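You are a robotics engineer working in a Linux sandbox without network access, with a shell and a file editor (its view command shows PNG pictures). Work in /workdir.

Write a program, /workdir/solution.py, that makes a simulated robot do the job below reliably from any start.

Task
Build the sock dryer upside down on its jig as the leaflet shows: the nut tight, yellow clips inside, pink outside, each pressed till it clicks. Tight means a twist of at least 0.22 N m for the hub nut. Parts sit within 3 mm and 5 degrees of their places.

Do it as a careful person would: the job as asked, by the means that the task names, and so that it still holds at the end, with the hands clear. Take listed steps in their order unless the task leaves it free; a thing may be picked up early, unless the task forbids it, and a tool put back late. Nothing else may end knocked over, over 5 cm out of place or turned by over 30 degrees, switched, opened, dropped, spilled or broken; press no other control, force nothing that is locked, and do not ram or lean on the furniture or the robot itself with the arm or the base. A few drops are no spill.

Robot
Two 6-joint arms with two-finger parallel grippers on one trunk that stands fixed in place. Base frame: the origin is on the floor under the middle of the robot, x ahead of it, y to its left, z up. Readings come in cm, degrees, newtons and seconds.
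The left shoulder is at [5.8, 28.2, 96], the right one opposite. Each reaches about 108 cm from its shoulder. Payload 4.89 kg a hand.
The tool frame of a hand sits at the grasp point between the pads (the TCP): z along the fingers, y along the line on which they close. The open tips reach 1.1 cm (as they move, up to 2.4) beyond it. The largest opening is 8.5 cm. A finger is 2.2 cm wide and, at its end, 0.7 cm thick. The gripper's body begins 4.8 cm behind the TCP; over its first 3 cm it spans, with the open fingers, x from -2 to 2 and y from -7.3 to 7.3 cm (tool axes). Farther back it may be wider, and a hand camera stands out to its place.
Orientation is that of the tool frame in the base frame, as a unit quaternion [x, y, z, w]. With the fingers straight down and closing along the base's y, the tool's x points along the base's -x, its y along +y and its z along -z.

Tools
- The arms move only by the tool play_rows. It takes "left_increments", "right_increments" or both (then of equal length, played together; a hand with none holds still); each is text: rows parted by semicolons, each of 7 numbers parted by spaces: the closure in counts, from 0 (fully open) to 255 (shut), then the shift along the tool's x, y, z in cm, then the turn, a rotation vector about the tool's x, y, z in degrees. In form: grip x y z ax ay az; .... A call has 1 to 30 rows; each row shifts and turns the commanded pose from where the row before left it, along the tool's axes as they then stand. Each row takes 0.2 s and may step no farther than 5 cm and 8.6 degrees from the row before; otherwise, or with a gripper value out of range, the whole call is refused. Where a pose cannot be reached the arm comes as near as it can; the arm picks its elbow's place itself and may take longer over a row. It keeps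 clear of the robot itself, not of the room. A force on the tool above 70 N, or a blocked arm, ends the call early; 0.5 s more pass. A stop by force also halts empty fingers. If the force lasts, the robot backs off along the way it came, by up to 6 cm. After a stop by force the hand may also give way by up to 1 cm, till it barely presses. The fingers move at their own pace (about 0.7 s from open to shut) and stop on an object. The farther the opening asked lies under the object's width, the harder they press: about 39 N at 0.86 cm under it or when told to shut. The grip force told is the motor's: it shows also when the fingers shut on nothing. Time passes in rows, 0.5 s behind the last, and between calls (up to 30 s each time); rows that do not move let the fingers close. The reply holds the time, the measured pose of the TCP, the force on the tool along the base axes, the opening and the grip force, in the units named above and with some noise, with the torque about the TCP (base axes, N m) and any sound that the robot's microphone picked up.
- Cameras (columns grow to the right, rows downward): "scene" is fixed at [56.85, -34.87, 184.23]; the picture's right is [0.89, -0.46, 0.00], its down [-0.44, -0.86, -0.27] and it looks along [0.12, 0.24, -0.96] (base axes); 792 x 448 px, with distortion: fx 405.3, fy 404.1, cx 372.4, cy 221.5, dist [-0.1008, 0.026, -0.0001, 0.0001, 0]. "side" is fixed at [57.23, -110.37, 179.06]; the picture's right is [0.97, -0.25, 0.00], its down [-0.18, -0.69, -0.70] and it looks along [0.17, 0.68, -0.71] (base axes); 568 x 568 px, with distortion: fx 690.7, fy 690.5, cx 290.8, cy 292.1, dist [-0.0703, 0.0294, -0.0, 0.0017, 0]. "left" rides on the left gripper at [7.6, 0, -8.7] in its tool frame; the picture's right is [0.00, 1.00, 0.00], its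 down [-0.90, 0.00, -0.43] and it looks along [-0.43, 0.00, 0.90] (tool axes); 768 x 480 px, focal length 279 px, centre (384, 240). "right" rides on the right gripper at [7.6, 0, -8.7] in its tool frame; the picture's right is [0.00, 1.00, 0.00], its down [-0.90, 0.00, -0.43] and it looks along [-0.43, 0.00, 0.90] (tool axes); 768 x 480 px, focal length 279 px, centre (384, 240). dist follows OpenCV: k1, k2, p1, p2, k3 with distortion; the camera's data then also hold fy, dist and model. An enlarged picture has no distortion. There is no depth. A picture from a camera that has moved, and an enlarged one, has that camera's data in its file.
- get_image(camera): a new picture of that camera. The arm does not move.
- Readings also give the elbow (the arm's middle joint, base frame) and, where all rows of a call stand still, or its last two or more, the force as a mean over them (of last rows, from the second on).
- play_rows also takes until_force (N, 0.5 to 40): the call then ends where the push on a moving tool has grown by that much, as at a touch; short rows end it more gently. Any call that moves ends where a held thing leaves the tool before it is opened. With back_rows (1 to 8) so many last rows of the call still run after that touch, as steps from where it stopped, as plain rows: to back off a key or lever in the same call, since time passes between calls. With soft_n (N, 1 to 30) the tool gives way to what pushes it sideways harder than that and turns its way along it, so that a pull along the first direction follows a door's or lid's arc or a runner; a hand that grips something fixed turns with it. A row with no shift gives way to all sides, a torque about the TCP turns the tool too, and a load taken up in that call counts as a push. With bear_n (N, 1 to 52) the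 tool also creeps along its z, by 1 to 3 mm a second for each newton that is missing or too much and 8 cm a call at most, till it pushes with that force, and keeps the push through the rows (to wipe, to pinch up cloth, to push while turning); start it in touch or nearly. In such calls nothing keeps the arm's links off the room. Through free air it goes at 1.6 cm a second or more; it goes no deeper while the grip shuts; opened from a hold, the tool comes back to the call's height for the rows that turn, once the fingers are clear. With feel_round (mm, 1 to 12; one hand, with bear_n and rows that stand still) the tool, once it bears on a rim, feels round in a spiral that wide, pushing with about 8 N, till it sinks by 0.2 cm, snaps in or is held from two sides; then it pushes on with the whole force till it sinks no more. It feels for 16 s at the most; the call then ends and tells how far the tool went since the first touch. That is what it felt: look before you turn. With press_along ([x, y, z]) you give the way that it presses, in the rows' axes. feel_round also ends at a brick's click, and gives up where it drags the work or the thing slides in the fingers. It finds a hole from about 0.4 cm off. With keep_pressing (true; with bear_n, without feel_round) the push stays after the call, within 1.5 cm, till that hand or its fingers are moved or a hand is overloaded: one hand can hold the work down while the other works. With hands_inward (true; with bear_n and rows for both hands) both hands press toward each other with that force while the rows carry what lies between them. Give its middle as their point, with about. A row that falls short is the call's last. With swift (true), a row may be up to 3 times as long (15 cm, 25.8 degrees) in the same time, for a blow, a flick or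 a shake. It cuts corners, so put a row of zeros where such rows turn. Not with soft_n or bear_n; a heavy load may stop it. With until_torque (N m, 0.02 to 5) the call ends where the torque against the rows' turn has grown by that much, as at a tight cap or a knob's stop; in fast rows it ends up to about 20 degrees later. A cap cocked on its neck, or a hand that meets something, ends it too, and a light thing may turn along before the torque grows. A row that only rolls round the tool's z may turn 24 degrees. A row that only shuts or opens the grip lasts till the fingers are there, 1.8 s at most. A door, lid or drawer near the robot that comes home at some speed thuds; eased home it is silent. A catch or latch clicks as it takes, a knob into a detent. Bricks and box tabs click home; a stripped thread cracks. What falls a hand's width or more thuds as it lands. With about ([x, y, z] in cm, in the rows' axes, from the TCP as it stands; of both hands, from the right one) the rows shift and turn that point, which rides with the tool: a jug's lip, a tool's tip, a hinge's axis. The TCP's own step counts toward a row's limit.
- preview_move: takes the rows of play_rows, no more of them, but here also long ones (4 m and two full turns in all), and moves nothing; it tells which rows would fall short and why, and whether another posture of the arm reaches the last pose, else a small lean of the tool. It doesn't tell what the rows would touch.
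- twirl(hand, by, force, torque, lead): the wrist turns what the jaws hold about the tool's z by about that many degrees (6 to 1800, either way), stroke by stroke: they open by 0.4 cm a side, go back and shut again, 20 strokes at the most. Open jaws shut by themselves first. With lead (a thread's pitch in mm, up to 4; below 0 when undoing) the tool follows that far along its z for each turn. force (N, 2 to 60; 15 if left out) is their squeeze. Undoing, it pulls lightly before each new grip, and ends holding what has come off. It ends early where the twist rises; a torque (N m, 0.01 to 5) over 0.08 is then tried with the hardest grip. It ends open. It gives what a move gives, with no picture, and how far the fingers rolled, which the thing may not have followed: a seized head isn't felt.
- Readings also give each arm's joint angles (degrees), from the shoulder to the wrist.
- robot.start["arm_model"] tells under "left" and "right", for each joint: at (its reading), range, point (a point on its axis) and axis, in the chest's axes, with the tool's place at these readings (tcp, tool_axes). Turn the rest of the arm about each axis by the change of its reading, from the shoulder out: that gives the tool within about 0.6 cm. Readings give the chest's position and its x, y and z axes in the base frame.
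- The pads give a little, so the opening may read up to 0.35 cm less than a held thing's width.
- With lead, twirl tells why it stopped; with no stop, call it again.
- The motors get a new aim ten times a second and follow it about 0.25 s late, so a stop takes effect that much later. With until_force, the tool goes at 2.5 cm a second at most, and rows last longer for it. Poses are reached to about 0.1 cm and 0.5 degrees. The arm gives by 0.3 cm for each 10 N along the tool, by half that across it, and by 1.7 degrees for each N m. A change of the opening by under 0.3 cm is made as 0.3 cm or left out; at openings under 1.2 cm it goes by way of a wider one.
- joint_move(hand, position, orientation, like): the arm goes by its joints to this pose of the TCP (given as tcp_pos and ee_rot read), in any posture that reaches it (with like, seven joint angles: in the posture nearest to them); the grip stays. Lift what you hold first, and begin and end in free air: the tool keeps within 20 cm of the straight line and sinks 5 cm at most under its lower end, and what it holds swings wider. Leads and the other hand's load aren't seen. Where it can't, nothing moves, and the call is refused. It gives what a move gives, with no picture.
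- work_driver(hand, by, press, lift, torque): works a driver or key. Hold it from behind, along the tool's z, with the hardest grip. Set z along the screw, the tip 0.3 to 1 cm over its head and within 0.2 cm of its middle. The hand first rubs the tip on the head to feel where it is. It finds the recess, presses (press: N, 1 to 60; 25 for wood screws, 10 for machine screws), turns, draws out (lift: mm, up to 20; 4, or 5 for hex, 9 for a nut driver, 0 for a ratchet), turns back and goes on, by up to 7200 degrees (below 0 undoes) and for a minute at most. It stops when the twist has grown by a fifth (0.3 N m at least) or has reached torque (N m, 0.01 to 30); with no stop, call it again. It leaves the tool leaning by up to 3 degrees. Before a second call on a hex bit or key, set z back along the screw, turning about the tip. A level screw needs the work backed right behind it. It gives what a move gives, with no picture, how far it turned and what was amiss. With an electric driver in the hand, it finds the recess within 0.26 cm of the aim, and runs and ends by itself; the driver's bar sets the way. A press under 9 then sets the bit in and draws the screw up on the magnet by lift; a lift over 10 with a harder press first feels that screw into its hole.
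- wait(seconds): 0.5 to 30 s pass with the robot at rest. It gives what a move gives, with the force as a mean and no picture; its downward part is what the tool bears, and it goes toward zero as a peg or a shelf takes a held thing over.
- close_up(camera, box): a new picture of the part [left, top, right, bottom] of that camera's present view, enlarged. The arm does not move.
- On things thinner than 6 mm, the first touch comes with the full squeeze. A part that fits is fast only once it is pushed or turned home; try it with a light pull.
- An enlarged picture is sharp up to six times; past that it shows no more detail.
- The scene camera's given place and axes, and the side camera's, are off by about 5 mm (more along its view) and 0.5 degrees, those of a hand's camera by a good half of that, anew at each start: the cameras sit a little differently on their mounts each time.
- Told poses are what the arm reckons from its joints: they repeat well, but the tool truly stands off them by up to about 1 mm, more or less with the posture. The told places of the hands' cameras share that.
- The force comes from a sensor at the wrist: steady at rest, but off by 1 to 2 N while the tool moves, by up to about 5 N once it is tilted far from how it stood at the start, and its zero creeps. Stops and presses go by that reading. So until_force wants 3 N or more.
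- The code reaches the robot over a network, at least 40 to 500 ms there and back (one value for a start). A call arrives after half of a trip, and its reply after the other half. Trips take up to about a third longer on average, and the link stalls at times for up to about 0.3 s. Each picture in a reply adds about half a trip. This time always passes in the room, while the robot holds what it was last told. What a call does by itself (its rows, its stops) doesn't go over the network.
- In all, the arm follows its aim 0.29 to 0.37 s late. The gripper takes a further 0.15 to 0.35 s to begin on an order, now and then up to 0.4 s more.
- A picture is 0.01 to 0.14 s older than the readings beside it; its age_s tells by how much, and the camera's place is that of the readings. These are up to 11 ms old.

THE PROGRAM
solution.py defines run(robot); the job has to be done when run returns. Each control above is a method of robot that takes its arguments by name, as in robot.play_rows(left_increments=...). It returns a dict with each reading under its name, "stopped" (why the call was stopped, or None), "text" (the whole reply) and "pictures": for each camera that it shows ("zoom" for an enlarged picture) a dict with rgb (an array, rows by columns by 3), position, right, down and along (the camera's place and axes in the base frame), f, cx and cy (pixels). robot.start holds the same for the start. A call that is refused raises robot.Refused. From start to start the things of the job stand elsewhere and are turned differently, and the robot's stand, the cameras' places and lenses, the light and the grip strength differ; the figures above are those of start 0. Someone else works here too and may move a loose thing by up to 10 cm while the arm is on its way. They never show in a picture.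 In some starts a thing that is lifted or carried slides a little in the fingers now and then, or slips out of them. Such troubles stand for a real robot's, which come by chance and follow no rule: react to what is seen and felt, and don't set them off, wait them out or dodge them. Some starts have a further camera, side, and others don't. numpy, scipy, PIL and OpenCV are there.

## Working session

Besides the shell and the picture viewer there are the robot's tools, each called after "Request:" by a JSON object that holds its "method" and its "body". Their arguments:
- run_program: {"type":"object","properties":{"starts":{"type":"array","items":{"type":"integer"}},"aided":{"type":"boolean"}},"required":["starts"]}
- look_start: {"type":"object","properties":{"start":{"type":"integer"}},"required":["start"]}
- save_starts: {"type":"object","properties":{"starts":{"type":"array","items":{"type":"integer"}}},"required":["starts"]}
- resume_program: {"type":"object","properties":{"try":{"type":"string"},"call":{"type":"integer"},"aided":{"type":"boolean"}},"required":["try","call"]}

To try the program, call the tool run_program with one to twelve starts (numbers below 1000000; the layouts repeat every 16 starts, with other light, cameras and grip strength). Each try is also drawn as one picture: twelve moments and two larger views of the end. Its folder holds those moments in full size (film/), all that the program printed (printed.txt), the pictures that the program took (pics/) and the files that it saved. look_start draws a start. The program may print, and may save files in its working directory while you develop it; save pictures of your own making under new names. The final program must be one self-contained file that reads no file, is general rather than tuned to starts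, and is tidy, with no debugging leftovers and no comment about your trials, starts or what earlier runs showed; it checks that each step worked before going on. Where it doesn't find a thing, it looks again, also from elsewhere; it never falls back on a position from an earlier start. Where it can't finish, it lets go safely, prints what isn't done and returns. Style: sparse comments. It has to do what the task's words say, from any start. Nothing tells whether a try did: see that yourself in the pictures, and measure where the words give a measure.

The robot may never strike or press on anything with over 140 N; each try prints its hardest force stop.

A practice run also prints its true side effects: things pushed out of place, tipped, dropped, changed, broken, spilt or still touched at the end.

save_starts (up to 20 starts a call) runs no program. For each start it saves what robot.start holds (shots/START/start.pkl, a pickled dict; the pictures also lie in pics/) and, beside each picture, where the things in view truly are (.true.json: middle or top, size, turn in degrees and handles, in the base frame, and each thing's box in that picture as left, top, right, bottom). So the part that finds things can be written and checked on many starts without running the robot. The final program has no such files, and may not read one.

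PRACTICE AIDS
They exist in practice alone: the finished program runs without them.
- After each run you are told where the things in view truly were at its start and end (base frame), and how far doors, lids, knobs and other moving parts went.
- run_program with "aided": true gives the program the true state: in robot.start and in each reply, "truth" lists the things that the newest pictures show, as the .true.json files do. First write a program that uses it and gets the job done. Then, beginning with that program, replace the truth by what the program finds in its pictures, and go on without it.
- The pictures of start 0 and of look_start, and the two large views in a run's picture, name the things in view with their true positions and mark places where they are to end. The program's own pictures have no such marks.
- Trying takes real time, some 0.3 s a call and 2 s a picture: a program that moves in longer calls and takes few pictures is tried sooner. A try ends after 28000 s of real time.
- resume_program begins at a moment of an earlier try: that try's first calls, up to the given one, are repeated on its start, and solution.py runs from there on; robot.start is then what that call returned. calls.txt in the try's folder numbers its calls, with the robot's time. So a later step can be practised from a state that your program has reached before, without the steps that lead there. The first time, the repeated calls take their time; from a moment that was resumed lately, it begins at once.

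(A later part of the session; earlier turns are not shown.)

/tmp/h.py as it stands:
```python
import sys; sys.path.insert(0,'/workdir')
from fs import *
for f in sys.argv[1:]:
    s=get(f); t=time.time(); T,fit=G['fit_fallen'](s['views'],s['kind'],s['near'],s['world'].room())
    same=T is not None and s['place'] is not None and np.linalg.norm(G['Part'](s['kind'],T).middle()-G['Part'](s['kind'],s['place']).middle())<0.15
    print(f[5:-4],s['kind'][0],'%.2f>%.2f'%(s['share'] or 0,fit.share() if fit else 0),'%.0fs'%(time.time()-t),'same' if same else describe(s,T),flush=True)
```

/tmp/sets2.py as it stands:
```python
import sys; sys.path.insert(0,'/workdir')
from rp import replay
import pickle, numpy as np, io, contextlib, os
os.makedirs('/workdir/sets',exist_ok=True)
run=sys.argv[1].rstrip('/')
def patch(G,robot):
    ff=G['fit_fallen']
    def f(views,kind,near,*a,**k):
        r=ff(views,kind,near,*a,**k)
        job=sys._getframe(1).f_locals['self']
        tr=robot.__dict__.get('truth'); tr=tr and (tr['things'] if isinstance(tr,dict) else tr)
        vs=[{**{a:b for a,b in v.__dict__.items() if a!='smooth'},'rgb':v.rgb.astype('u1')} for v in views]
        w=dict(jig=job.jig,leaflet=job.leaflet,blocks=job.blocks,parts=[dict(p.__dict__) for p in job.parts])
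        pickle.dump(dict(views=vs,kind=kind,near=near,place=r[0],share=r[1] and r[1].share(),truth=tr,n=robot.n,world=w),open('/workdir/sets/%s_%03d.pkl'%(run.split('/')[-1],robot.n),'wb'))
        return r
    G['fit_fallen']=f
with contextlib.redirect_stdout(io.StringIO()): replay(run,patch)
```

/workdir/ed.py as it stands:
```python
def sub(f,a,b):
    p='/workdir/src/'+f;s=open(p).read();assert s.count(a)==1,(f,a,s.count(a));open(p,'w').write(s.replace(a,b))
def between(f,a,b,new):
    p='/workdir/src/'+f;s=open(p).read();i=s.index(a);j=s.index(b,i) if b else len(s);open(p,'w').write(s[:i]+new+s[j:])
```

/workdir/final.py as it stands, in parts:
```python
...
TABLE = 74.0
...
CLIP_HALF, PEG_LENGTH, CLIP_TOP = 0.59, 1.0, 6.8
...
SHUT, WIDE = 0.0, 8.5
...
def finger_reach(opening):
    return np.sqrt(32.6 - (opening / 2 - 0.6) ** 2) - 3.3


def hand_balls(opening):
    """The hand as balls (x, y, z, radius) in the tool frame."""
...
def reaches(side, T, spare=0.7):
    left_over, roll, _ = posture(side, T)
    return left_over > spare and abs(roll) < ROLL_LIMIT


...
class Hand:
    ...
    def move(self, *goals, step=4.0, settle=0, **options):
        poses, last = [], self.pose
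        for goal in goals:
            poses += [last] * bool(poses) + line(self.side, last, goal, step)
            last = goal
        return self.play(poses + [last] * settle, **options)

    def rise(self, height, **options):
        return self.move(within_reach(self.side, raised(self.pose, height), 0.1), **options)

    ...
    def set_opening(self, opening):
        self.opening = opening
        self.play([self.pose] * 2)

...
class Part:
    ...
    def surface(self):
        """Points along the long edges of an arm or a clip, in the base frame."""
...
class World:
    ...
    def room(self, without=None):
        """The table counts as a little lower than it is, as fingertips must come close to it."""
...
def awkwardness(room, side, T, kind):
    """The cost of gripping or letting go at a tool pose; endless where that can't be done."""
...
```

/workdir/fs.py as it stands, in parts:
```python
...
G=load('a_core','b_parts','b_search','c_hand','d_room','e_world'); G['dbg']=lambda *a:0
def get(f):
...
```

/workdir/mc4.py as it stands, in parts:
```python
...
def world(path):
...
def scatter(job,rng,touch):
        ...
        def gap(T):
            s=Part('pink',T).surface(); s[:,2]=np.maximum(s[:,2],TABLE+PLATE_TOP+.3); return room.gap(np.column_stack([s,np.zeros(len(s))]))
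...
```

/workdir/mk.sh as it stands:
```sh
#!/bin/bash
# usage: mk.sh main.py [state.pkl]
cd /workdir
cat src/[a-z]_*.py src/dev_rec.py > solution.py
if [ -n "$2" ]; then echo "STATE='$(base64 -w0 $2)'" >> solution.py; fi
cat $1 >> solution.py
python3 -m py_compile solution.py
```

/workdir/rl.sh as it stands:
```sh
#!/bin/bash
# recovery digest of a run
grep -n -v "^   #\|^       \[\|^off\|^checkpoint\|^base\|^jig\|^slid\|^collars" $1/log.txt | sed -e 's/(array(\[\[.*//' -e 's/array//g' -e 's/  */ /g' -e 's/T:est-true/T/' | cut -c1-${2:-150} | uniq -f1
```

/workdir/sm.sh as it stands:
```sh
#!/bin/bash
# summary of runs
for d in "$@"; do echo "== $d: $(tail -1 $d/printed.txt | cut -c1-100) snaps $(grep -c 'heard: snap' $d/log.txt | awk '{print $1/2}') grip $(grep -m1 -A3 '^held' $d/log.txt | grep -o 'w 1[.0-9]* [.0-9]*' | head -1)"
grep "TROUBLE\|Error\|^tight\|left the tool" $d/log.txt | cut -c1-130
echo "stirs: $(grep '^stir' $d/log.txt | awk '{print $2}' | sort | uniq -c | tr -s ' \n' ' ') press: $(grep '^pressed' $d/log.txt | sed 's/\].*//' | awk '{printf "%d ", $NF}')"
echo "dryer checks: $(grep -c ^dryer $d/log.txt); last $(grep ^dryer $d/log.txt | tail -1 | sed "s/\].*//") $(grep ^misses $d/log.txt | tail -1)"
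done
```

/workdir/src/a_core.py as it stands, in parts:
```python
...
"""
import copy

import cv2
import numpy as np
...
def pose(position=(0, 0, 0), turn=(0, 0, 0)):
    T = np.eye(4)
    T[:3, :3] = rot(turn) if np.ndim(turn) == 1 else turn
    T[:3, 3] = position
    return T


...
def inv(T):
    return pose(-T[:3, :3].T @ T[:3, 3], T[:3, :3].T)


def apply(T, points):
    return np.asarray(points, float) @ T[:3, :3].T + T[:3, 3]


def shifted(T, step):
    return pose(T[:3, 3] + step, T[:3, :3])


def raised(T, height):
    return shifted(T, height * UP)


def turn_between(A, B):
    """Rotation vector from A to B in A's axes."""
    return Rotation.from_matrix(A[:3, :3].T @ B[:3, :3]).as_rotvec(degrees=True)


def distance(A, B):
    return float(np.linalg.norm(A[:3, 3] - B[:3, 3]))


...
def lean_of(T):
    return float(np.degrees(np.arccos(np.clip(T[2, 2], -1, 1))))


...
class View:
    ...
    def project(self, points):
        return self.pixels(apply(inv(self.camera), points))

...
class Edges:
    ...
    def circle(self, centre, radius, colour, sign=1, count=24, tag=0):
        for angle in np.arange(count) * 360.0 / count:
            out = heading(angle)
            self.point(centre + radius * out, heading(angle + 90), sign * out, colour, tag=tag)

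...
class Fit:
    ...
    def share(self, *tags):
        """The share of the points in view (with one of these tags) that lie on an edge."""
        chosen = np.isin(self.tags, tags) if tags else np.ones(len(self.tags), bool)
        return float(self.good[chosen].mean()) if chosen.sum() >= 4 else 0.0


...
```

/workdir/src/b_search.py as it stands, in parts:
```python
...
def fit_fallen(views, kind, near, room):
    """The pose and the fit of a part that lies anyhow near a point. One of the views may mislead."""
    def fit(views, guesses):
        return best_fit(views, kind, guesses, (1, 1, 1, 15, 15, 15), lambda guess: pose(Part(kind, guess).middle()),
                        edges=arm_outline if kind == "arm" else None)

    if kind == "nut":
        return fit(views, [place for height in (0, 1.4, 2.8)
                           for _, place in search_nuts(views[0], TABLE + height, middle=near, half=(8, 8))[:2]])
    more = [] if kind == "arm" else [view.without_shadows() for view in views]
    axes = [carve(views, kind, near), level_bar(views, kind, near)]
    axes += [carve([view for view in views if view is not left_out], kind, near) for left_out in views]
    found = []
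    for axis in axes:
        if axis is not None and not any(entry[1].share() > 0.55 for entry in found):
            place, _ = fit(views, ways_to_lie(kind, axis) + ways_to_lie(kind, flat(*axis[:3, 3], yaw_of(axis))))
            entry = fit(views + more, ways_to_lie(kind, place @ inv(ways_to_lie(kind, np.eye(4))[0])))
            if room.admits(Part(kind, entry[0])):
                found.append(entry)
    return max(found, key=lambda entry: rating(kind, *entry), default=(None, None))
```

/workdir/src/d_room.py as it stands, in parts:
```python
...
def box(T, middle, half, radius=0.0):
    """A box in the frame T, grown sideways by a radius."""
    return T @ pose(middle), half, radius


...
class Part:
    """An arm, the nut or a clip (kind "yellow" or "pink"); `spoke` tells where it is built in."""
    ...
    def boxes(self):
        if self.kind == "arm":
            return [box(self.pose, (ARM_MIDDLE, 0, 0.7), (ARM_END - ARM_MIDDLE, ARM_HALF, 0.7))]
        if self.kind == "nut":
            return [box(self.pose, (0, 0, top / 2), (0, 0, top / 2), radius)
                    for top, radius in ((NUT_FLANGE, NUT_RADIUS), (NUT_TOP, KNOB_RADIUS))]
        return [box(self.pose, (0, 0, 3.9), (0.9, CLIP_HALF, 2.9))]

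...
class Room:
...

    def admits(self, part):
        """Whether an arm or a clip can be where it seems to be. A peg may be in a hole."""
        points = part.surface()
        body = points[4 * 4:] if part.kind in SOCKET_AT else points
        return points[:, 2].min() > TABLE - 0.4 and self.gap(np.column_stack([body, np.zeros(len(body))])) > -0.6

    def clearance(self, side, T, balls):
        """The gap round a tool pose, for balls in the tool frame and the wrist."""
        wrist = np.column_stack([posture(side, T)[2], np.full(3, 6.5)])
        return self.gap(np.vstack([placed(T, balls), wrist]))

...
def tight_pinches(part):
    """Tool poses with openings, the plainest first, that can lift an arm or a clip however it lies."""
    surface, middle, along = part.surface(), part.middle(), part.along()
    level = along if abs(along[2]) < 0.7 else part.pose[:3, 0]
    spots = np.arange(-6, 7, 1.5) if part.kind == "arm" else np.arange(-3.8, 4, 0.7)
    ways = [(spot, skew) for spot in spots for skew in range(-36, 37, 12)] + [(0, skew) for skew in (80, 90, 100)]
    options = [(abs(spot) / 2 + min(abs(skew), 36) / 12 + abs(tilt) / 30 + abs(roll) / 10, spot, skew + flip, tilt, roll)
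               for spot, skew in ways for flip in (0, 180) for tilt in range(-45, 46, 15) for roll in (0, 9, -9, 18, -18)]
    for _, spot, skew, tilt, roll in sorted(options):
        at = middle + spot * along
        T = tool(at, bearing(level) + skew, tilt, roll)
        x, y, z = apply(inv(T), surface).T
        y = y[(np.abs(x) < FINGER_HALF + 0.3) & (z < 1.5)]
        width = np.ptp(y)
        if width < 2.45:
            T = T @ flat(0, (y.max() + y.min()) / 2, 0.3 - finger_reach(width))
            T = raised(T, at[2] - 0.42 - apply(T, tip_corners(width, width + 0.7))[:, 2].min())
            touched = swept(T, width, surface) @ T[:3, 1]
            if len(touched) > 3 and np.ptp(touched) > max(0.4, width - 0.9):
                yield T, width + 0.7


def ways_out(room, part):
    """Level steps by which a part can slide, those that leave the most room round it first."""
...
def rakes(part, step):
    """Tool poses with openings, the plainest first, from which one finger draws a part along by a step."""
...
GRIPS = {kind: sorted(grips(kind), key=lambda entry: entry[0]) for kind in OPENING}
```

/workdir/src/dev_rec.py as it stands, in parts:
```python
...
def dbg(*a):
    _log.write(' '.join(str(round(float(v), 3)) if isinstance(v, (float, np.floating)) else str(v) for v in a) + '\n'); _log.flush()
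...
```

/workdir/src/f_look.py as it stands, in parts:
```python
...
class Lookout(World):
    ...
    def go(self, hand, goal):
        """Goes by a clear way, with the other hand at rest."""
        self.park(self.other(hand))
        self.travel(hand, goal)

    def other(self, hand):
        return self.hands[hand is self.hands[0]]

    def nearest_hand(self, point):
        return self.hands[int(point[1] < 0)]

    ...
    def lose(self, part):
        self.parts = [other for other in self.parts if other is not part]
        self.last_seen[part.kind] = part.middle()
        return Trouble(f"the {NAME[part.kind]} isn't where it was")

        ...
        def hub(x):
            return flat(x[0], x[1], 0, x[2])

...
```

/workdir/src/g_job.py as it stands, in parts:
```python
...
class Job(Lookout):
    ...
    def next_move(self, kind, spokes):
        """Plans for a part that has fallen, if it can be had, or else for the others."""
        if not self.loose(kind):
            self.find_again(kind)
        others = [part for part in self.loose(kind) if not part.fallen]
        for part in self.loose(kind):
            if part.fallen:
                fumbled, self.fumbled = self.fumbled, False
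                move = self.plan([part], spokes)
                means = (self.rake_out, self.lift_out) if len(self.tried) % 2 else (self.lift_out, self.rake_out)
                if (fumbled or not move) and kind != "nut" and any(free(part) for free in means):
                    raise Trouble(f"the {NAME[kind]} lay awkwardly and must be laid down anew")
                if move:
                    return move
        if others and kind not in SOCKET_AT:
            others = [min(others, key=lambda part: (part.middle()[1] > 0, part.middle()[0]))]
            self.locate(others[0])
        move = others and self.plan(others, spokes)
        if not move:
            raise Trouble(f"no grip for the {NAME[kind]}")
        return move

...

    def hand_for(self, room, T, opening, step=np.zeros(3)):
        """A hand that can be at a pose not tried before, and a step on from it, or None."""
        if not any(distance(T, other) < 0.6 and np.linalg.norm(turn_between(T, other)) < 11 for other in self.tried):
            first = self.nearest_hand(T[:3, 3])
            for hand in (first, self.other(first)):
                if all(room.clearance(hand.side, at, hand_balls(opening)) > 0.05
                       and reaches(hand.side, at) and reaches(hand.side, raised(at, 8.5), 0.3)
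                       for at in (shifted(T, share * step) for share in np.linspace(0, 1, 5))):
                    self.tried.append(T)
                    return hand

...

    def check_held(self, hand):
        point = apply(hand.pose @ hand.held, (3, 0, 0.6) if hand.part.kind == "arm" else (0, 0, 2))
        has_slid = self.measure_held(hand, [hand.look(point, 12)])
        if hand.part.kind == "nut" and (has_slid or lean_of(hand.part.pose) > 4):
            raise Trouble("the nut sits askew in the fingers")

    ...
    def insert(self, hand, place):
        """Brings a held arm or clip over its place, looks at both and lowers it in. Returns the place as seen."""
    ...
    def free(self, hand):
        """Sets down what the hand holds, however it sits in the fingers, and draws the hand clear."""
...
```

Request:
{"method": "run_program", "body": {"starts": [3,12], "aided": true}}

```text
start 3: the program ran to its end; ended at 2287 s after 1055 calls; force stops 0; side effects: none; picture: runs/042_start3/film.png
truly, at the start (base frame, cm): dryer arm middle [72.7, 20.7, 74.7], turned -128.0 degrees; dryer arm middle [105.7, -39.1, 74.7], turned -27.0 degrees; dryer arm middle [64.1, 0.4, 74.7], turned -92.0 degrees; dryer arm middle [73.7, -44.2, 74.7], turned 160.0 degrees; dryer arm middle [102.4, 28.5, 74.7], turned 80.0 degrees; dryer arm middle [72.6, -28.1, 74.7], turned 107.0 degrees; hub nut middle [101.1, 13.7, 75.2], turned 108.0 degrees; yellow sock clip middle [85.0, 33.0, 78.0], turned -90.0 degrees; yellow sock clip middle [85.0, 27.5, 78.0], turned -90.0 degrees; yellow sock clip middle [85.0, 22.0, 78.0], turned -90.0 degrees; yellow sock clip middle [90.6, 33.0, 78.0], turned -90.0 degrees; yellow sock clip middle [90.6, 27.5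, 78.0], turned -90.0 degrees; yellow sock clip middle [90.6, 22.0, 78.0], turned -90.0 degrees; pink sock clip middle [85.0, -30.0, 78.0], turned -90.0 degrees; pink sock clip middle [85.0, -35.5, 78.0], turned -90.0 degrees; pink sock clip middle [85.0, -41.0, 78.0], turned -90.0 degrees
truly, at the end (base frame, cm): dryer arm middle [90.9, 0.4, 76.3], turned 31.0 degrees; dryer arm middle [83.3, 4.8, 76.3], turned 90.0 degrees; dryer arm middle [75.7, 0.4, 76.3], turned 150.0 degrees; dryer arm middle [83.2, -12.8, 76.3], turned -91.0 degrees; dryer arm middle [90.9, -8.3, 76.3], turned -29.0 degrees; dryer arm middle [75.7, -8.4, 76.3], turned -150.0 degrees; hub nut middle [83.3, -4.0, 78.0], turned -158.0 degrees; yellow sock clip middle [75.4, 0.5, 79.4], turned 150.0 degrees; yellow sock clip middle [83.3, 5.1, 79.4], turned -90.0 degrees; yellow sock clip middle [91.2, 0.6, 79.4], turned -150.0 degrees; yellow sock clip middle [75.4, -8.6, 79.4], turned 29.0 degrees; yellow sock clip middle [83.2, -13.1, 79.4], turned 89.0 degrees; yellow sock clip middle [91.2, -8.5, 79.4], turned -30.0 degrees; pink sock clip middle [96.0, 3.5, 79.4], turned -150.0 degrees; pink sock clip middle [83.2, 10.7, 79.4], turned -90.0 degrees; pink sock clip middle [70.6, 3.4, 79.4], turned -30.0 degrees
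Trouble: dropped.
Trouble: no arm in sight.
Trouble: the arm isn't where it was.
Trouble: no arm in sight.
Trouble: dropped.
Trouble: the fingers met something by the arm.
Trouble: no arm in sight.
Trouble: the arm isn't where it was.
Trouble: the arm lay awkwardly and must be laid down anew.
Trouble: the arm slipped out.
Trouble: dropped.
Trouble: the arm doesn't go into its place.
Trouble: dropped.
Trouble: dropped.
Trouble: dropped.
Trouble: dropped.
Trouble: dropped.
The dryer is built.

start 12: the program ran to its end; ended at 2362 s after 1118 calls; force stops 0; side effects: none; picture: runs/042_start12/film.png
truly, at the start (base frame, cm): dryer arm middle [68.0, 25.3, 74.7], turned 151.0 degrees; dryer arm middle [68.5, -22.4, 74.7], turned -164.0 degrees; dryer arm middle [97.1, 31.4, 74.7], turned 76.0 degrees; dryer arm middle [96.0, -27.5, 74.7], turned 66.0 degrees; dryer arm middle [67.6, 41.6, 74.7], turned 88.0 degrees; dryer arm middle [97.2, -7.7, 74.7], turned 83.0 degrees; hub nut middle [96.0, 12.1, 75.2], turned -172.0 degrees; yellow sock clip middle [80.0, 38.0, 78.0], turned -90.0 degrees; yellow sock clip middle [80.0, 32.5, 78.0], turned -90.0 degrees; yellow sock clip middle [80.0, 27.0, 78.0], turned -90.0 degrees; yellow sock clip middle [85.6, 38.0, 78.0], turned -90.0 degrees; yellow sock clip middle [85.6, 32.5, 78.0], turned -90.0 degrees; yellow sock clip middle [85.6, 27.0, 78.0], turned -90.0 degrees; pink sock clip middle [80.0, -25.0, 78.0], turned -90.0 degrees; pink sock clip middle [80.0, -30.5, 78.0], turned -90.0 degrees; pink sock clip middle [80.0, -36.0, 78.0], turned -90.0 degrees
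truly, at the end (base frame, cm): dryer arm middle [85.8, 5.4, 76.3], turned 31.0 degrees; dryer arm middle [77.8, -7.7, 76.3], turned -93.0 degrees; dryer arm middle [85.9, -3.4, 76.3], turned -29.0 degrees; dryer arm middle [70.6, -3.4, 76.3], turned -150.0 degrees; dryer arm middle [70.5, 5.3, 76.3], turned 151.0 degrees; dryer arm middle [78.1, 9.8, 76.3], turned 91.0 degrees; hub nut middle [78.2, 1.0, 78.0], turned 19.0 degrees; yellow sock clip middle [70.3, -3.6, 79.4], turned 31.0 degrees; yellow sock clip middle [77.8, -8.0, 79.4], turned -93.0 degrees; yellow sock clip middle [86.1, 5.6, 79.4], turned -149.0 degrees; yellow sock clip middle [70.2, 5.5, 79.4], turned 151.0 degrees; yellow sock clip middle [78.1, 10.1, 79.4], turned -89.0 degrees; yellow sock clip middle [86.2, -3.5, 79.4], turned -29.0 degrees; pink sock clip middle [90.9, 8.4, 79.4], turned -149.0 degrees; pink sock clip middle [78.0, 15.7, 79.4], turned -89.0 degrees; pink sock clip middle [77.5, -13.6, 79.4], turned 87.0 degrees
Trouble: the arm isn't where it was.
Trouble: dropped.
Trouble: the arm isn't where it was.
Trouble: dropped.
Trouble: the arm slipped out.
Trouble: dropped.
Trouble: dropped.
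Trouble: the arm slipped out.
Trouble: dropped.
Trouble: dropped.
Trouble: dropped.
Trouble: the yellow clip lay awkwardly and must be laid down anew.
Trouble: the yellow clip slipped out.
Trouble: dropped.
Trouble: dropped.
Trouble: the pink clip slipped out.
Trouble: dropped.
Trouble: no grip for the pink clip.
Trouble: no grip for the pink clip.
Trouble: no grip for the pink clip.
Trouble: no grip for the pink clip.
Trouble: no grip for the pink clip.
Trouble: no grip for the pink clip.
Trouble: no grip for the pink clip.
Trouble: no grip for the pink clip.
Trouble: no grip for the pink clip.
Trouble: no grip for the pink clip.
Trouble: no grip for the pink clip.
Trouble: no grip for the pink clip.
Not done: the pink clips; the last check.
```

```bash
cd /workdir; ./rl.sh runs/042_start3 170 | grep -v "measure\|held\|dryer\|misses\|pressed\|listed\|seated" | sed -n 1,75p
```

```text
12:calib [ 0.205 0.137 -0.395 -0.59 -0.223 -0.206 -1.132 0.017 0.146] 0.961 1.0 0.987 0.789
22:calib [ 0.318 -0.011 0.549 -0.006 0.176 -0.225 -1.122 0.1 0.218] 0.949 1.0 0.969 0.758
23:fixtures [83.251 -4.016 74.005] (([108.977, -9.076]), 2.5417835327802907) [(([ 87.829, -35.804]), 89.9594997415658), (([87.845, 27.712]), 89.96311559853532)]
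34:locate arm [(([ 74.505, -34.218]), 107, [0.82, 1.0, 0.7, 0.57]), (([ 70.597, -21.802]), -73, [0.84, 1.0, 0.15, 0.07])]
36:plan arm 2.447 right (([4. , 0. , 2.559]), ([-1., 0., 0.]), ([ 0., 0., -1.]), ([83.265, -6.232, 75.605]), -90)
49:DROP arm [-9.941 -4.634 0. ] 82.423
52:TROUBLE dropped
60:spots arm [73.96 -8.89 74. ] [([73.685, -5.321, 75.5 ])]
67:inspect arm [73.685 -5.321 75.5 ] None
70:spots arm None [([73.274, -5.541, 75.5 ])]
73:spots arm [73.251 -4.025 74.004] [([73.85 , -5.432, 75.5 ])]
76:spots arm [95.251 -4.005 74.006] []
80:spots arm [73.226 23.975 74.002] [([73.324, -6.708, 75.5 ])]
83:spots arm [95.226 23.995 74.004] []
87:spots arm [ 73.276 -32.025 74.006] [([73.663, -4.963, 75.5 ])]
90:spots arm [ 95.276 -32.005 74.008] []
94:spots arm [73.206 45.975 74.001] []
97:spots arm [95.206 45.995 74.003] []
101:spots arm [ 73.295 -54.025 74.007] []
104:spots arm [ 95.295 -54.005 74.01 ] []
105:TROUBLE no arm in sight
114:locate arm [(([67.828, -5.142]), -1, [0.52, 0.5, 0.15, 0.03]), (([80.821, -5.429]), 179, [0.54, 0.5, 0.25, 0.17])]
115:TROUBLE the arm isn't where it was
123:spots arm [73.382 -5.627 74. ] [([74.012, -5.398, 75.5 ])]
130:inspect arm [74.012 -5.398 75.5 ] None
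133:spots arm None [([73.285, -5.546, 75.5 ])]
136:spots arm [73.251 -4.025 74.004] [([73.79 , -5.445, 75.5 ])]
139:spots arm [95.251 -4.005 74.006] []
143:spots arm [73.226 23.975 74.002] [([73.383, -6.695, 75.5 ])]
146:spots arm [95.226 23.995 74.004] []
150:spots arm [ 73.276 -32.025 74.006] [([73.783, -4.981, 75.5 ])]
153:spots arm [ 95.276 -32.005 74.008] []
157:spots arm [73.206 45.975 74.001] []
160:spots arm [95.206 45.995 74.003] []
164:spots arm [ 73.295 -54.025 74.007] []
167:spots arm [ 95.295 -54.005 74.01 ] []
168:TROUBLE no arm in sight
176:locate arm [(([ 79.84 , -46.322]), 160, [1.0, 1.0, 0.9, 0.82]), (([ 67.593, -41.948]), -20, [1.0, 1.0, 0.15, 0.05])]
178:plan arm 4.11 right (([4. , 0. , 2.559]), ([ 1., -0., 0.]), ([ 0., 0., -1.]), ([83.265, -6.232, 75.605]), -90)
191:DROP arm [-7.885 -4.531 0. ] 80.555
194:TROUBLE dropped
202:spots arm [74.99 -6.07 74. ] []
205:spots arm None [([73.063, -6.748, 75.5 ])]
213:inspect arm [73.063 -6.748 75.5 ] 
217:settled [0. 0. 0.] T [-0.07 0.12 0.05] yaw -0.2 tilt 13.0/13
220:plan arm 3.541 left (([3.686, 0. , 2.713]), ([-0.985, 0. , -0.174]), ([ 0.174, 0. , -0.985]), ([81.26 , -5.168, 75.605]), -150)
227:TROUBLE the fingers met something by the arm
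238:spots arm [72.787 -7.99 74. ] [([73.683, -5.271, 75.5 ])]
245:inspect arm [73.683 -5.271 75.5 ] None
248:spots arm None [([72.568, -5.448, 75.5 ])]
251:spots arm [73.251 -4.025 74.004] [([73.847, -5.347, 75.5 ])]
254:spots arm [95.251 -4.005 74.006] []
258:spots arm [73.226 23.975 74.002] [([76.814, -9.751, 75.5 ])]
266:inspect arm [76.814 -9.751 75.5 ] None
270:spots arm [95.226 23.995 74.004] []
274:spots arm [ 73.276 -32.025 74.006] []
277:spots arm [ 95.276 -32.005 74.008] []
281:spots arm [73.206 45.975 74.001] []
284:spots arm [95.206 45.995 74.003] []
288:spots arm [ 73.295 -54.025 74.007] []
291:spots arm [ 95.295 -54.005 74.01 ] []
292:TROUBLE no arm in sight
300:locate arm [(([67.298, -8.283]), 6, [0.51, 0.46, 0.15, 0.07]), (([80.156, -6.945]), -174, [0.53, 0.12, 1.0, 0.12])]
301:TROUBLE the arm isn't where it was
309:spots arm [72.674 -8.083 74. ] []
312:spots arm None [([73.102, -6.754, 75.5 ])]
319:inspect arm [73.102 -6.754 75.5 ] 
323:settled [0. 0. 0.] T [-0.07 0.12 0.06] yaw 0.6 tilt 11.9/12
324:plan arm 2.442 right (([3.686, 0. , 2.713]), ([-0.985, 0. , -0.174]), ([ 0.174, 0. , -0.985]), ([81.271, -5.086, 75.605]), -150)
325:lift_out left 2.299 [[-0.996 0. 0.092 6.317]
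326: [-0.017 0.983 -0.185 0.386]
327: [-0.091 -0.186 -0.978 2.64 ]]
336:TROUBLE the arm lay awkwardly and must be laid down anew
339:TROUBLE the arm slipped out
348:spots arm [ 72.829 -25.014 74. ] [([73.517, -4.897, 75.5 ]), ([ 72.081, -21.37 , 75.5 ])]
```

```bash
cd /workdir; grep -n "^inspect" -A2 runs/042_start12/log.txt | tail -4 | cut -c1-200; ls runs/042_start12/pics | tail -5; ls runs/042_start12/state* | sort -V | tail -16 | tr '\n' ' '; ./sm.sh runs/042_start12 | tail -2
```

```text
--
1516:inspect pink [86.923 -1.765 75.5  ] (array([[-0.369, -0.027, -0.929, 90.053],
1517-       [-0.859, -0.371,  0.352, -3.088],
1518-       [-0.355,  0.928,  0.114, 75.846]]), 0.5512129380053908, 742, 'T:est-true [ -4.21 -10.19  -3.17] yaw 36.8 tilt 83.5/0')
981_right.png
982_zoom.json
982_zoom.png
997_zoom.json
997_zoom.png
runs/042_start12/state_996.pkl runs/042_start12/state_1010.pkl runs/042_start12/state_1042.pkl runs/042_start12/state_1062.pkl runs/042_start12/state_1082.pkl runs/042_start12/state_1084.pkl runs/042_start12/state_1088.pkl runs/042_start12/state_1091.pkl runs/042_start12/state_1094.pkl runs/042_start12/state_1097.pkl runs/042_start12/state_1100.pkl runs/042_start12/state_1103.pkl runs/042_start12/state_1106.pkl runs/042_start12/state_1109.pkl runs/042_start12/state_1112.pkl runs/042_start12/state_1115.pkl stirs:  6 0.07  press: 12 28 26 21 22 27 29 27 26 20 19 
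dryer checks: 7; last dryer [-0.016  0.01   0.043  0.448  0.853  1.023  0.551  0.016  0.812 misses [ 0.125  0.213  0.233  0.115 -0.001  0.189]
```

```bash
cd /workdir; cat rp.py | head -40; python3 /tmp/sets2.py runs/042_start3 2>&1 | tail -2 & python3 /tmp/sets2.py runs/042_start12 2>&1 | tail -2; wait; python3 fs.py | grep ^042
```

```text
"""replay(run, patch): runs a try's own solution.py on its logged replies"""
import pickle, os, sys
class Done(BaseException): pass
class Replay:
    class Refused(Exception): pass
    def __init__(s, run, upto=None):
        s.start, s.log = pickle.load(open(run + '/log.pkl', 'rb')); s.n = 0; s.upto = upto or len(s.log)
    def __getattr__(s, name):
        def g(**k):
            if s.n >= s.upto: raise Done()
            n, kk, r = s.log[s.n]; s.n += 1
            assert n == name, (s.n, n, name)
            if 'truth' in r: s.truth = r['truth']
            return r
        return g
def replay(run, patch=None, upto=None):
    run = os.path.abspath(run); here = os.getcwd(); os.makedirs('/tmp/rp', exist_ok=True); os.chdir('/tmp/rp')
    G = {}; exec(compile(open(run + '/solution.py').read(), 'sol', 'exec'), G)
    G['checkpoint'] = lambda job: None
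    robot = Replay(run, upto)
    if patch: patch(G, robot)
    try: G['main'](robot)
    except Done: pass
    os.chdir(here)
    return G
042_start12_074 a 0.74 mid [73.2 -0.  76.4] lean  90.5 low 1.69 gap 0.09 T 0.25 0
042_start12_1020 p 0.55 mid [86.9 -1.9 76.2] lean  83.5 low 1.16 gap 0.04 T 11.47 83
042_start12_113 a 0.84 mid [ 64.3 -19.9  74.8] lean 179.4 low 0.30 gap 1.15 T 0.18 -1
042_start12_182 a 0.83 mid [ 71.1 -13.   75.3] lean 173.9 low 0.05 gap 0.09 T 0.20 168
042_start12_205 a 0.69 mid [ 71.  -13.1  75.6] lean  14.2 low -0.01 gap 0.04 T 0.11 8
042_start12_309 a 0.90 mid [83.9 -0.7 76.6] lean 169.7 low 0.79 gap -0.07 T 0.12 -0
042_start12_381 a 0.92 mid [76.6  2.3 77.6] lean  89.4 low 2.83 gap -0.20 T 0.12 -1
042_start12_430 a 0.69 mid [63.3 20.1 74.8] lean  99.0 low 0.01 gap 0.86 T 0.20 9
042_start12_511 n 0.72 mid [82.8  2.4 78.1] lean   0.9 T 0.11 1
042_start12_670 y 0.75 mid [79.1 24.4 77.4] lean   0.6 low 0.02 gap -0.09 T 0.06 -0
042_start12_714 y 0.61 mid [67.4 -2.2 75.7] lean  95.9 low 0.89 gap 0.09 T 0.17 -1
042_start12_736 y 0.69 mid [ 67.9 -16.4  75. ] lean  96.1 low 0.10 gap 0.95 T 0.17 -1
042_start12_814 y 0.59 mid [77.7 19.7 76. ] lean  59.2 low 0.03 gap 0.03 T 0.13 -1
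042_start12_875 p 0.70 mid [ 81.1 -10.4  76.3] lean  67.9 low 0.72 gap -0.22 T 14.76 68
042_start12_958 p 0.83 mid [74.1 20.  74.9] lean  96.9 low 0.08 gap 0.86 T 0.14 -0
042_start12_979 p 0.84 mid [73.7 20.8 74.9] lean  96.8 low 0.12 gap 0.97 T 0.13 -0
042_start3_045 a 0.00 none
042_start3_089 a 0.00 none
042_start3_147 a 0.84 mid [72.7 -7.9 76. ] lean 167.0 low 0.67 gap 0.09 T 0.17 154
042_start3_168 a 0.00 none
042_start3_184 a 0.00 none
042_start3_222 a 0.83 mid [72.8 -7.9 76. ] lean 168.1 low 0.67 gap 0.10 T 0.17 156
042_start3_245 a 0.00 none
042_start3_252 a 0.86 mid [ 72.  -21.2  74.8] lean  89.6 low 0.06 gap 0.90 T 0.15 -0
042_start3_302 a 0.00 none
042_start3_308 a 0.71 mid [ 66.5 -22.   74.8] lean  89.6 low 0.09 gap 0.93 T 0.11 -0
042_start3_409 a 0.84 mid [73.4 -7.  76.1] lean   9.7 low 0.76 gap -0.44 T 0.18 -0
042_start3_514 a 0.89 mid [101.9  20.   74.7] lean  89.4 low -0.00 gap 0.84 T 0.09 -1
042_start3_563 a 0.85 mid [ 79.9 -12.2  76.7] lean   9.4 low 0.79 gap -0.07 T 0.14 0
042_start3_608 n 0.73 mid [ 78.9 -16.2  76.1] lean   0.6 T 0.14 1
042_start3_762 y 0.66 mid [77.8 26.1 74.7] lean  89.9 low 0.10 gap 0.95 T 0.16 -1
042_start3_802 y 0.60 mid [ 78.7 -15.4  75.6] lean  88.1 low 0.90 gap 0.10 T 0.27 -3
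```

```bash
cd /workdir; cat mont.py; cat > sh1.py <<'EOF'
from fs import *
ims=[]
for f in sys.argv[1:]:
    s=get(f)
    for v in s['views']:
        im=np.ascontiguousarray(v.rgb[...,::-1].astype('u1')); im[v.hidden>0]//=2
        if s['place'] is not None:
            for p in v.project(G['Part'](s['kind'],s['place']).surface()): cv2.circle(im,tuple(p.round().astype(int)),1,(0,0,255),-1)
        ims.append(cv2.resize(im,(512,320),interpolation=cv2.INTER_AREA))
    if s['truth']: print(f,[(t['centre'],t['yaw'],t['tilt']) for t in s['truth'] if s['kind'] in t['name'] and np.linalg.norm(np.array(t['centre'])-s['near'])<8])
cv2.imwrite('v/s.png',np.vstack([np.hstack(ims[i:i+3]) for i in range(0,len(ims),3)]))
EOF
python3 sh1.py sets/042_start3_045.pkl sets/042_start3_168.pkl sets/042_start12_1020.pkl
```

```text
import sys,cv2,numpy as np
def mont(files,out,cols=2,scale=1.0,label=True):
    ims=[cv2.imread(f) if isinstance(f,str) else f for f in files]
    ims=[cv2.resize(i,None,fx=scale,fy=scale,interpolation=cv2.INTER_AREA if scale<1 else cv2.INTER_CUBIC) for i in ims]
    h=max(i.shape[0] for i in ims); w=max(i.shape[1] for i in ims)
    rows=(len(ims)+cols-1)//cols
    M=np.zeros((rows*h,cols*w,3),np.uint8)
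    for k,i in enumerate(ims):
        r,c=divmod(k,cols); M[r*h:r*h+i.shape[0],c*w:c*w+i.shape[1]]=i
        if label: cv2.putText(M,files[k][-32:] if isinstance(files[k],str) else str(k),(c*w+3,r*h+14),0,0.45,(0,255,255),1)
    cv2.imwrite(out,M)
if __name__=='__main__':
    mont(sys.argv[4:],sys.argv[1],int(sys.argv[2]),float(sys.argv[3]))
sets/042_start3_045.pkl [([73.4, -5.6, 75.9], 178.0, 7)]
sets/042_start3_168.pkl [([72.8, -8.0, 76.1], -175.0, 12), ([73.4, -5.5, 75.9], 178.0, 7)]
sets/042_start12_1020.pkl []
```

View /workdir/v/s.png

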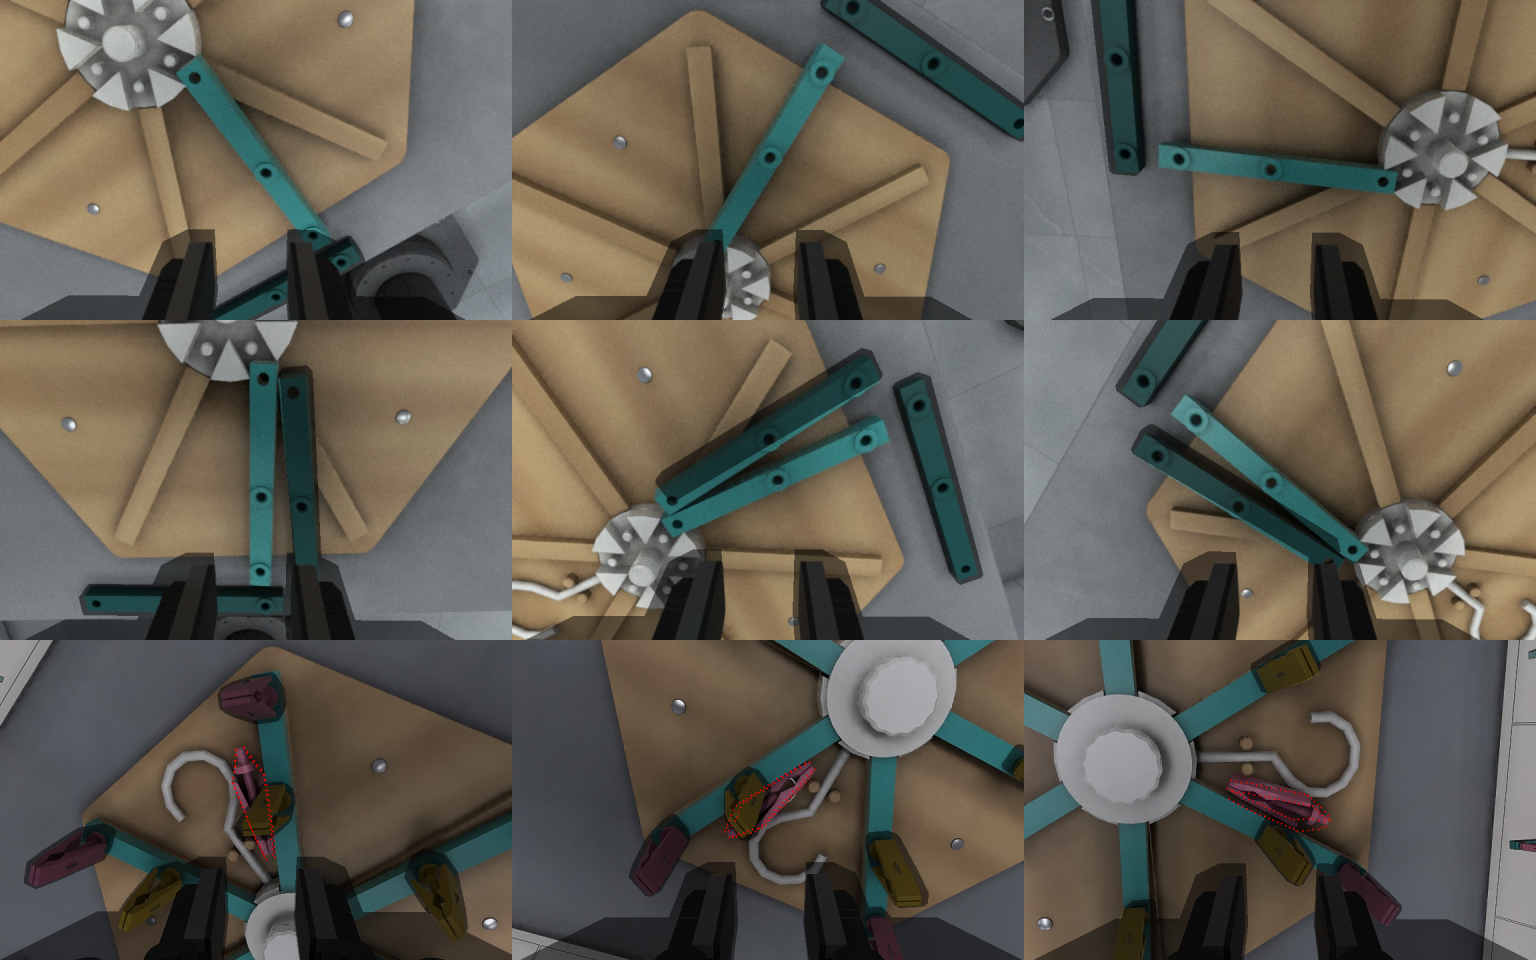

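```bash
cd /workdir; cat > /tmp/e.py <<'EOF'
from ed import *
sub('b_search.py','if room.admits(Part(kind, entry[0])):','if entry[1].share() > 0.7 or room.admits(Part(kind, entry[0])):')
sub('d_room.py','return [box(self.pose, (0, 0, 3.9), (0.9, CLIP_HALF, 2.9))]','return [box(self.pose, (0, 0, 2.7), (0.92, CLIP_HALF, 1.7)), box(self.pose, (0, 0, 5.6), (0.62, CLIP_HALF, 1.2))]')
sub('d_room.py','''    options = [(abs(spot) / 2 + min(abs(skew), 36) / 12 + abs(tilt) / 30 + abs(roll) / 10, spot, skew + flip, tilt, roll)
               for spot, skew in ways for flip in (0, 180) for tilt in range(-45, 46, 15) for roll in (0, 9, -9, 18, -18)]
    for _, spot, skew, tilt, roll in sorted(options):
''','''    options = [(abs(spot) / 2 + min(abs(skew), 36) / 12 + abs(tilt) / 30 + abs(roll) / 10, spot, skew + flip, tilt, roll)
               for spot, skew in ways for flip in (0, 180) for tilt in range(-45, 46, 15) for roll in range(-27, 28, 9)]
    for depth, (_, spot, skew, tilt, roll) in itertools.product((0.42, 0.05, -0.35), sorted(options)):
''')
sub('d_room.py','at[2] - 0.42 - apply','at[2] - depth - apply')
sub('a_core.py','import copy\n','import copy\nimport itertools\n')
EOF
PYTHONPATH=. python3 /tmp/e.py; python3 /tmp/h.py sets/042_start3_{045,089,168,184,245,302}.pkl; cat > /tmp/m.py <<'EOF'
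import sys; sys.path.insert(0,'/workdir')
from mc4 import *
job=world(sys.argv[1]); p=[x for x in job.parts if x.fallen][0]; room=job.room(p); t=time.time()
print('plain',max(room.clearance('left',p.pose@gr,hand_balls(2.8)) for c,gr in GRIPS['pink'] if (p.pose@gr)[2,2]<-.45))
res=[(max([room.clearance(s,T,hand_balls(o)) for s in('left','right') if reaches(s,T) and reaches(s,raised(T,8.5),.3)],default=-9),o,apply(inv(p.pose),apply(T,(0,0,finger_reach(o)))).round(1),round(180-lean_of(T))) for T,o in tight_pinches(p)]
print(len(res),time.time()-t)
for r in sorted(res,key=lambda r:-r[0])[:6]: print(r)
res=[(min(room.clearance('left',shifted(T,k*st),hand_balls(o)) for k in (0,.5,1)),st.round(1),o) for st in ways_out(room,p) for T,o in rakes(p,st)]
for r in sorted(res,key=lambda r:-r[0])[:3]: print(r)
EOF
python3 /tmp/m.py runs/042_start12/state_1115.pkl
```

```text
042_start3_045 a 0.00>0.83 4s mid [73.4 -5.5 76. ] lean   6.9 low 0.79 gap -0.88 T 0.19 -0
042_start3_089 a 0.00>0.72 5s mid [73.5 -5.5 76. ] lean   5.8 low 0.81 gap -0.89 T 0.19 -1
042_start3_168 a 0.00>0.77 5s mid [73.4 -5.4 76. ] lean   4.4 low 0.80 gap -0.86 T 0.12 -3
042_start3_184 a 0.00>0.00 19s none
042_start3_245 a 0.00>0.83 5s mid [73.4 -5.3 76. ] lean   6.5 low 0.76 gap -0.83 T 0.14 -1
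042_start3_302 a 0.00>0.83 5s mid [73.4 -5.3 75.9] lean   5.7 low 0.70 gap -0.83 T 0.12 -1
plain -0.7426546813283067
2554 2.7689545154571533
(0.06561701590825508, np.float64(2.6218592102984113), array([-0.3,  0.2,  5.9]), 9)
(0.06561701590825508, np.float64(2.6218592102984113), array([-0.3,  0.2,  5.9]), 9)
(-0.026583312769619005, np.float64(2.5492417589196323), array([-0.5,  0.2,  6.5]), 0)
(-0.026583312769619005, np.float64(2.5492417589196323), array([-0.5,  0.2,  6.5]), 0)
(-0.03796472117800753, np.float64(2.1808755202985894), array([-0.4,  0.3,  6.6]), 0)
(-0.03796472117800753, np.float64(2.1808755202985965), array([-0.4,  0.3,  6.6]), 0)
(0.12262754490047828, array([ 4.3, -2.5,  0. ]), 8)
(0.10598643792324902, array([ 4.3, -2.5,  0. ]), 8)
(0.10597739482760027, array([ 4.3, -2.5,  0. ]), 8)
```

```bash
cd /workdir; cat > /tmp/e.py <<'EOF'
from ed import *
sub('b_search.py','if entry[1].share() > 0.7 or room.admits(Part(kind, entry[0])):','if room.admits(Part(kind, entry[0])):')
between('d_room.py','    def admits','    def clearance','''    def admits(self, part):
        """Whether a part can be where it seems to be. A peg may be in a hole, and an arm in a slot of the hub."""
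        points = part.surface()
        body, slack = (points, 1.2) if part.kind == "arm" else (points[4 * 4:], 0.6)
        return points[:, 2].min() > TABLE - 0.4 and self.gap(np.column_stack([body, np.zeros(len(body))])) > -slack

''')
between('g_job.py','    def hand_for','    def check_held','''    def hand_for(self, room, T, opening, margin, step=np.zeros(3)):
        """A hand that can be at a pose not tried before, and a step on from it, or None."""
        if not any(distance(T, other) < 0.6 and np.linalg.norm(turn_between(T, other)) < 11 for other in self.tried):
            first = self.nearest_hand(T[:3, 3])
            for hand in (first, self.other(first)):
                if all(room.clearance(hand.side, at, hand_balls(opening)) > margin
                       and reaches(hand.side, at) and reaches(hand.side, raised(at, 8.5), 0.3)
                       for at in (shifted(T, share * step) for share in np.linspace(0, 1, 5))):
                    self.tried.append(T)
                    return hand

    def come_down(self, hand, T, opening):
        hand.opening = opening
        self.go(hand, raised(T, 4))
        hand.move(raised(T, 2.5), settle=1)
        hand.move(T, until_force=5)

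    def lift_out(self, part, margin):
        """Takes a part up by any new pinch that fits. Returns whether there was one."""
        room = self.room(part)
        for T, opening in tight_pinches(part):
            hand = self.hand_for(room, T, opening, margin)
            if hand:
                dbg("lift_out", hand.side, opening, margin, (inv(part.pose) @ T)[:3])
                self.come_down(hand, T, opening)
                hand.set_opening(max(SHUT, opening - 2.2))
                hand.part, hand.held = part, inv(hand.pose) @ part.pose
                hand.rise(1.5, step=0.75)
                hand.opening = SHUT
                hand.rise(7, step=1.5)
                return True
        return False

    def rake_out(self, part, margin):
        """Draws a part toward free room with one finger. Returns whether there was a way."""
        room = self.room(part)
        for step in ways_out(room, part):
            for T, opening in rakes(part, step):
                hand = self.hand_for(room, T, opening, margin, step)
                if hand:
                    dbg("rake", hand.side, step, opening, margin, (inv(part.pose) @ T)[:3])
                    self.come_down(hand, T, opening)
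                    hand.move(shifted(hand.pose, step), step=0.5, until_force=6)
                    hand.move(shifted(hand.pose, -0.3 * step / np.linalg.norm(step)))
                    hand.rise(4, step=1.5)
                    part.pose = shifted(part.pose, step / 2)
                    self.lose(part)
                    return True
        return False

    def dislodge(self, part):
        """Shifts an arm or a clip that lies too tightly for a proper grip, lifting and raking by turns."""
        means = (self.rake_out, self.lift_out) if len(self.tried) % 2 else (self.lift_out, self.rake_out)
        return any(shift(part, margin) for margin in (0.05, -0.15) for shift in means)

''')
sub('g_job.py','''                means = (self.rake_out, self.lift_out) if len(self.tried) % 2 else (self.lift_out, self.rake_out)
                if (fumbled or not move) and kind != "nut" and any(free(part) for free in means):
''','''                if (fumbled or not move) and kind != "nut" and self.dislodge(part):
''')
EOF
PYTHONPATH=. python3 /tmp/e.py; python3 /tmp/h.py sets/042_start3_184.pkl; cat > mc6.py <<'EOF'
from mc4 import *
job=world(sys.argv[1]); rng=np.random.default_rng(int(sys.argv[2])); out=[]
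for i in range(int(sys.argv[3])):
    p=scatter(job,rng,True); job.parts.append(p); room=job.room(p)
    plain=any(awkwardness(room,s,p.pose@gr,'pink')<np.inf for c,gr in GRIPS['pink'] for s in('left','right'))
    r='P'
    if not plain:
        r=''; t=time.time()
        for m in (.05,-.15):
            job.tried=[]
            r+='p' if any(job.hand_for(room,T,o,m) for T,o in tight_pinches(p)) else '-'
            r+='r' if any(job.hand_for(room,T,o,m,step) for step in ways_out(room,p) for T,o in rakes(p,step)) else '-'
            if r!='--': break
        r+='(%d)'%(time.time()-t)
    print(r,end=' ',flush=True); job.parts.pop()
EOF
python3 mc6.py runs/035_start58/state_575.pkl 0 40 & python3 mc6.py runs/042_start12/state_996.pkl 1 40 > /tmp/o2; wait; echo; cat /tmp/o2; ./mk.sh t2.py runs/042_start12/state_1115.pkl
```

```text
042_start3_184 a 0.00>0.60 4s mid [73.4 -5.5 75.9] lean 166.1 low 0.80 gap -0.80 T 0.06 159
pr(0) pr(3) -r(3) pr(0) P P pr(1) p-(1) -r(3) pr(0) p-(1) ----(8) -r(4) P -r(3) -r(3) p-(1) pr(0) pr(1) pr(2) P P ----(9) P ----(10) P ----(11) P -r(3) ----(9) pr(0) P P -r(5) P -r(4) ----(11) P pr(1) P 
-r(3) P P p-(1) -r(4) pr(0) ----(8) p-(1) --p-(5) pr(0) P pr(0) P P P pr(1) P --p-(7) P p-(1) pr(1) p-(1) pr(0) --p-(6) pr(3) pr(1) P P pr(0) -r(3) ----(10) P -r(3) pr(2) pr(1) -r(3) -r(5) pr(1) P pr(1) 
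```

Request:
{"method": "resume_program", "body": {"try": "042_start12", "call": 1115, "aided": true}}

```text
start 12: the program ran to its end; ended at 2643 s after 87 calls; force stops 0; side effects: none; picture: runs/043_start12/film.png
truly, at the start (base frame, cm): dryer arm middle [68.0, 25.3, 74.7], turned 151.0 degrees; dryer arm middle [68.5, -22.4, 74.7], turned -164.0 degrees; dryer arm middle [97.1, 31.4, 74.7], turned 76.0 degrees; dryer arm middle [96.0, -27.5, 74.7], turned 66.0 degrees; dryer arm middle [67.6, 41.6, 74.7], turned 88.0 degrees; dryer arm middle [97.2, -7.7, 74.7], turned 83.0 degrees; hub nut middle [96.0, 12.1, 75.2], turned -172.0 degrees; yellow sock clip middle [80.0, 38.0, 78.0], turned -90.0 degrees; yellow sock clip middle [80.0, 32.5, 78.0], turned -90.0 degrees; yellow sock clip middle [80.0, 27.0, 78.0], turned -90.0 degrees; yellow sock clip middle [85.6, 38.0, 78.0], turned -90.0 degrees; yellow sock clip middle [85.6, 32.5, 78.0], turned -90.0 degrees; yellow sock clip middle [85.6, 27.0, 78.0], turned -90.0 degrees; pink sock clip middle [80.0, -25.0, 78.0], turned -90.0 degrees; pink sock clip middle [80.0, -30.5, 78.0], turned -90.0 degrees; pink sock clip middle [80.0, -36.0, 78.0], turned -90.0 degrees
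truly, at the end (base frame, cm): dryer arm middle [85.9, 5.4, 76.3], turned 30.0 degrees; dryer arm middle [77.9, -7.7, 76.3], turned -94.0 degrees; dryer arm middle [85.8, -3.8, 76.3], turned -33.0 degrees; dryer arm middle [70.7, -3.4, 76.3], turned -150.0 degrees; dryer arm middle [70.7, 5.3, 76.3], turned 151.0 degrees; dryer arm middle [78.3, 9.8, 76.3], turned 91.0 degrees; hub nut middle [78.4, 1.0, 78.0], turned 19.0 degrees; yellow sock clip middle [70.4, -3.5, 79.4], turned 30.0 degrees; yellow sock clip middle [77.9, -8.0, 79.4], turned -93.0 degrees; yellow sock clip middle [86.2, 5.5, 79.4], turned -150.0 degrees; yellow sock clip middle [70.4, 5.5, 79.4], turned 151.0 degrees; yellow sock clip middle [78.3, 10.1, 79.4], turned -89.0 degrees; yellow sock clip middle [86.0, -4.0, 79.4], turned -33.0 degrees; pink sock clip middle [91.1, 8.4, 79.4], turned -150.0 degrees; pink sock clip middle [78.2, 15.7, 79.4], turned -89.0 degrees; pink sock clip middle [77.5, -13.6, 79.4], turned 86.0 degrees
Trouble: the pink clip lay awkwardly and must be laid down anew.
Trouble: the pink clip lay awkwardly and must be laid down anew.
Trouble: the pink clip lay awkwardly and must be laid down anew.
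Trouble: no grip for the pink clip.
Trouble: no grip for the pink clip.
Trouble: no grip for the pink clip.
Trouble: no grip for the pink clip.
Trouble: no grip for the pink clip.
Trouble: no grip for the pink clip.
Trouble: no grip for the pink clip.
Trouble: no grip for the pink clip.
Trouble: no grip for the pink clip.
Not done: the pink clips; the last check.
```

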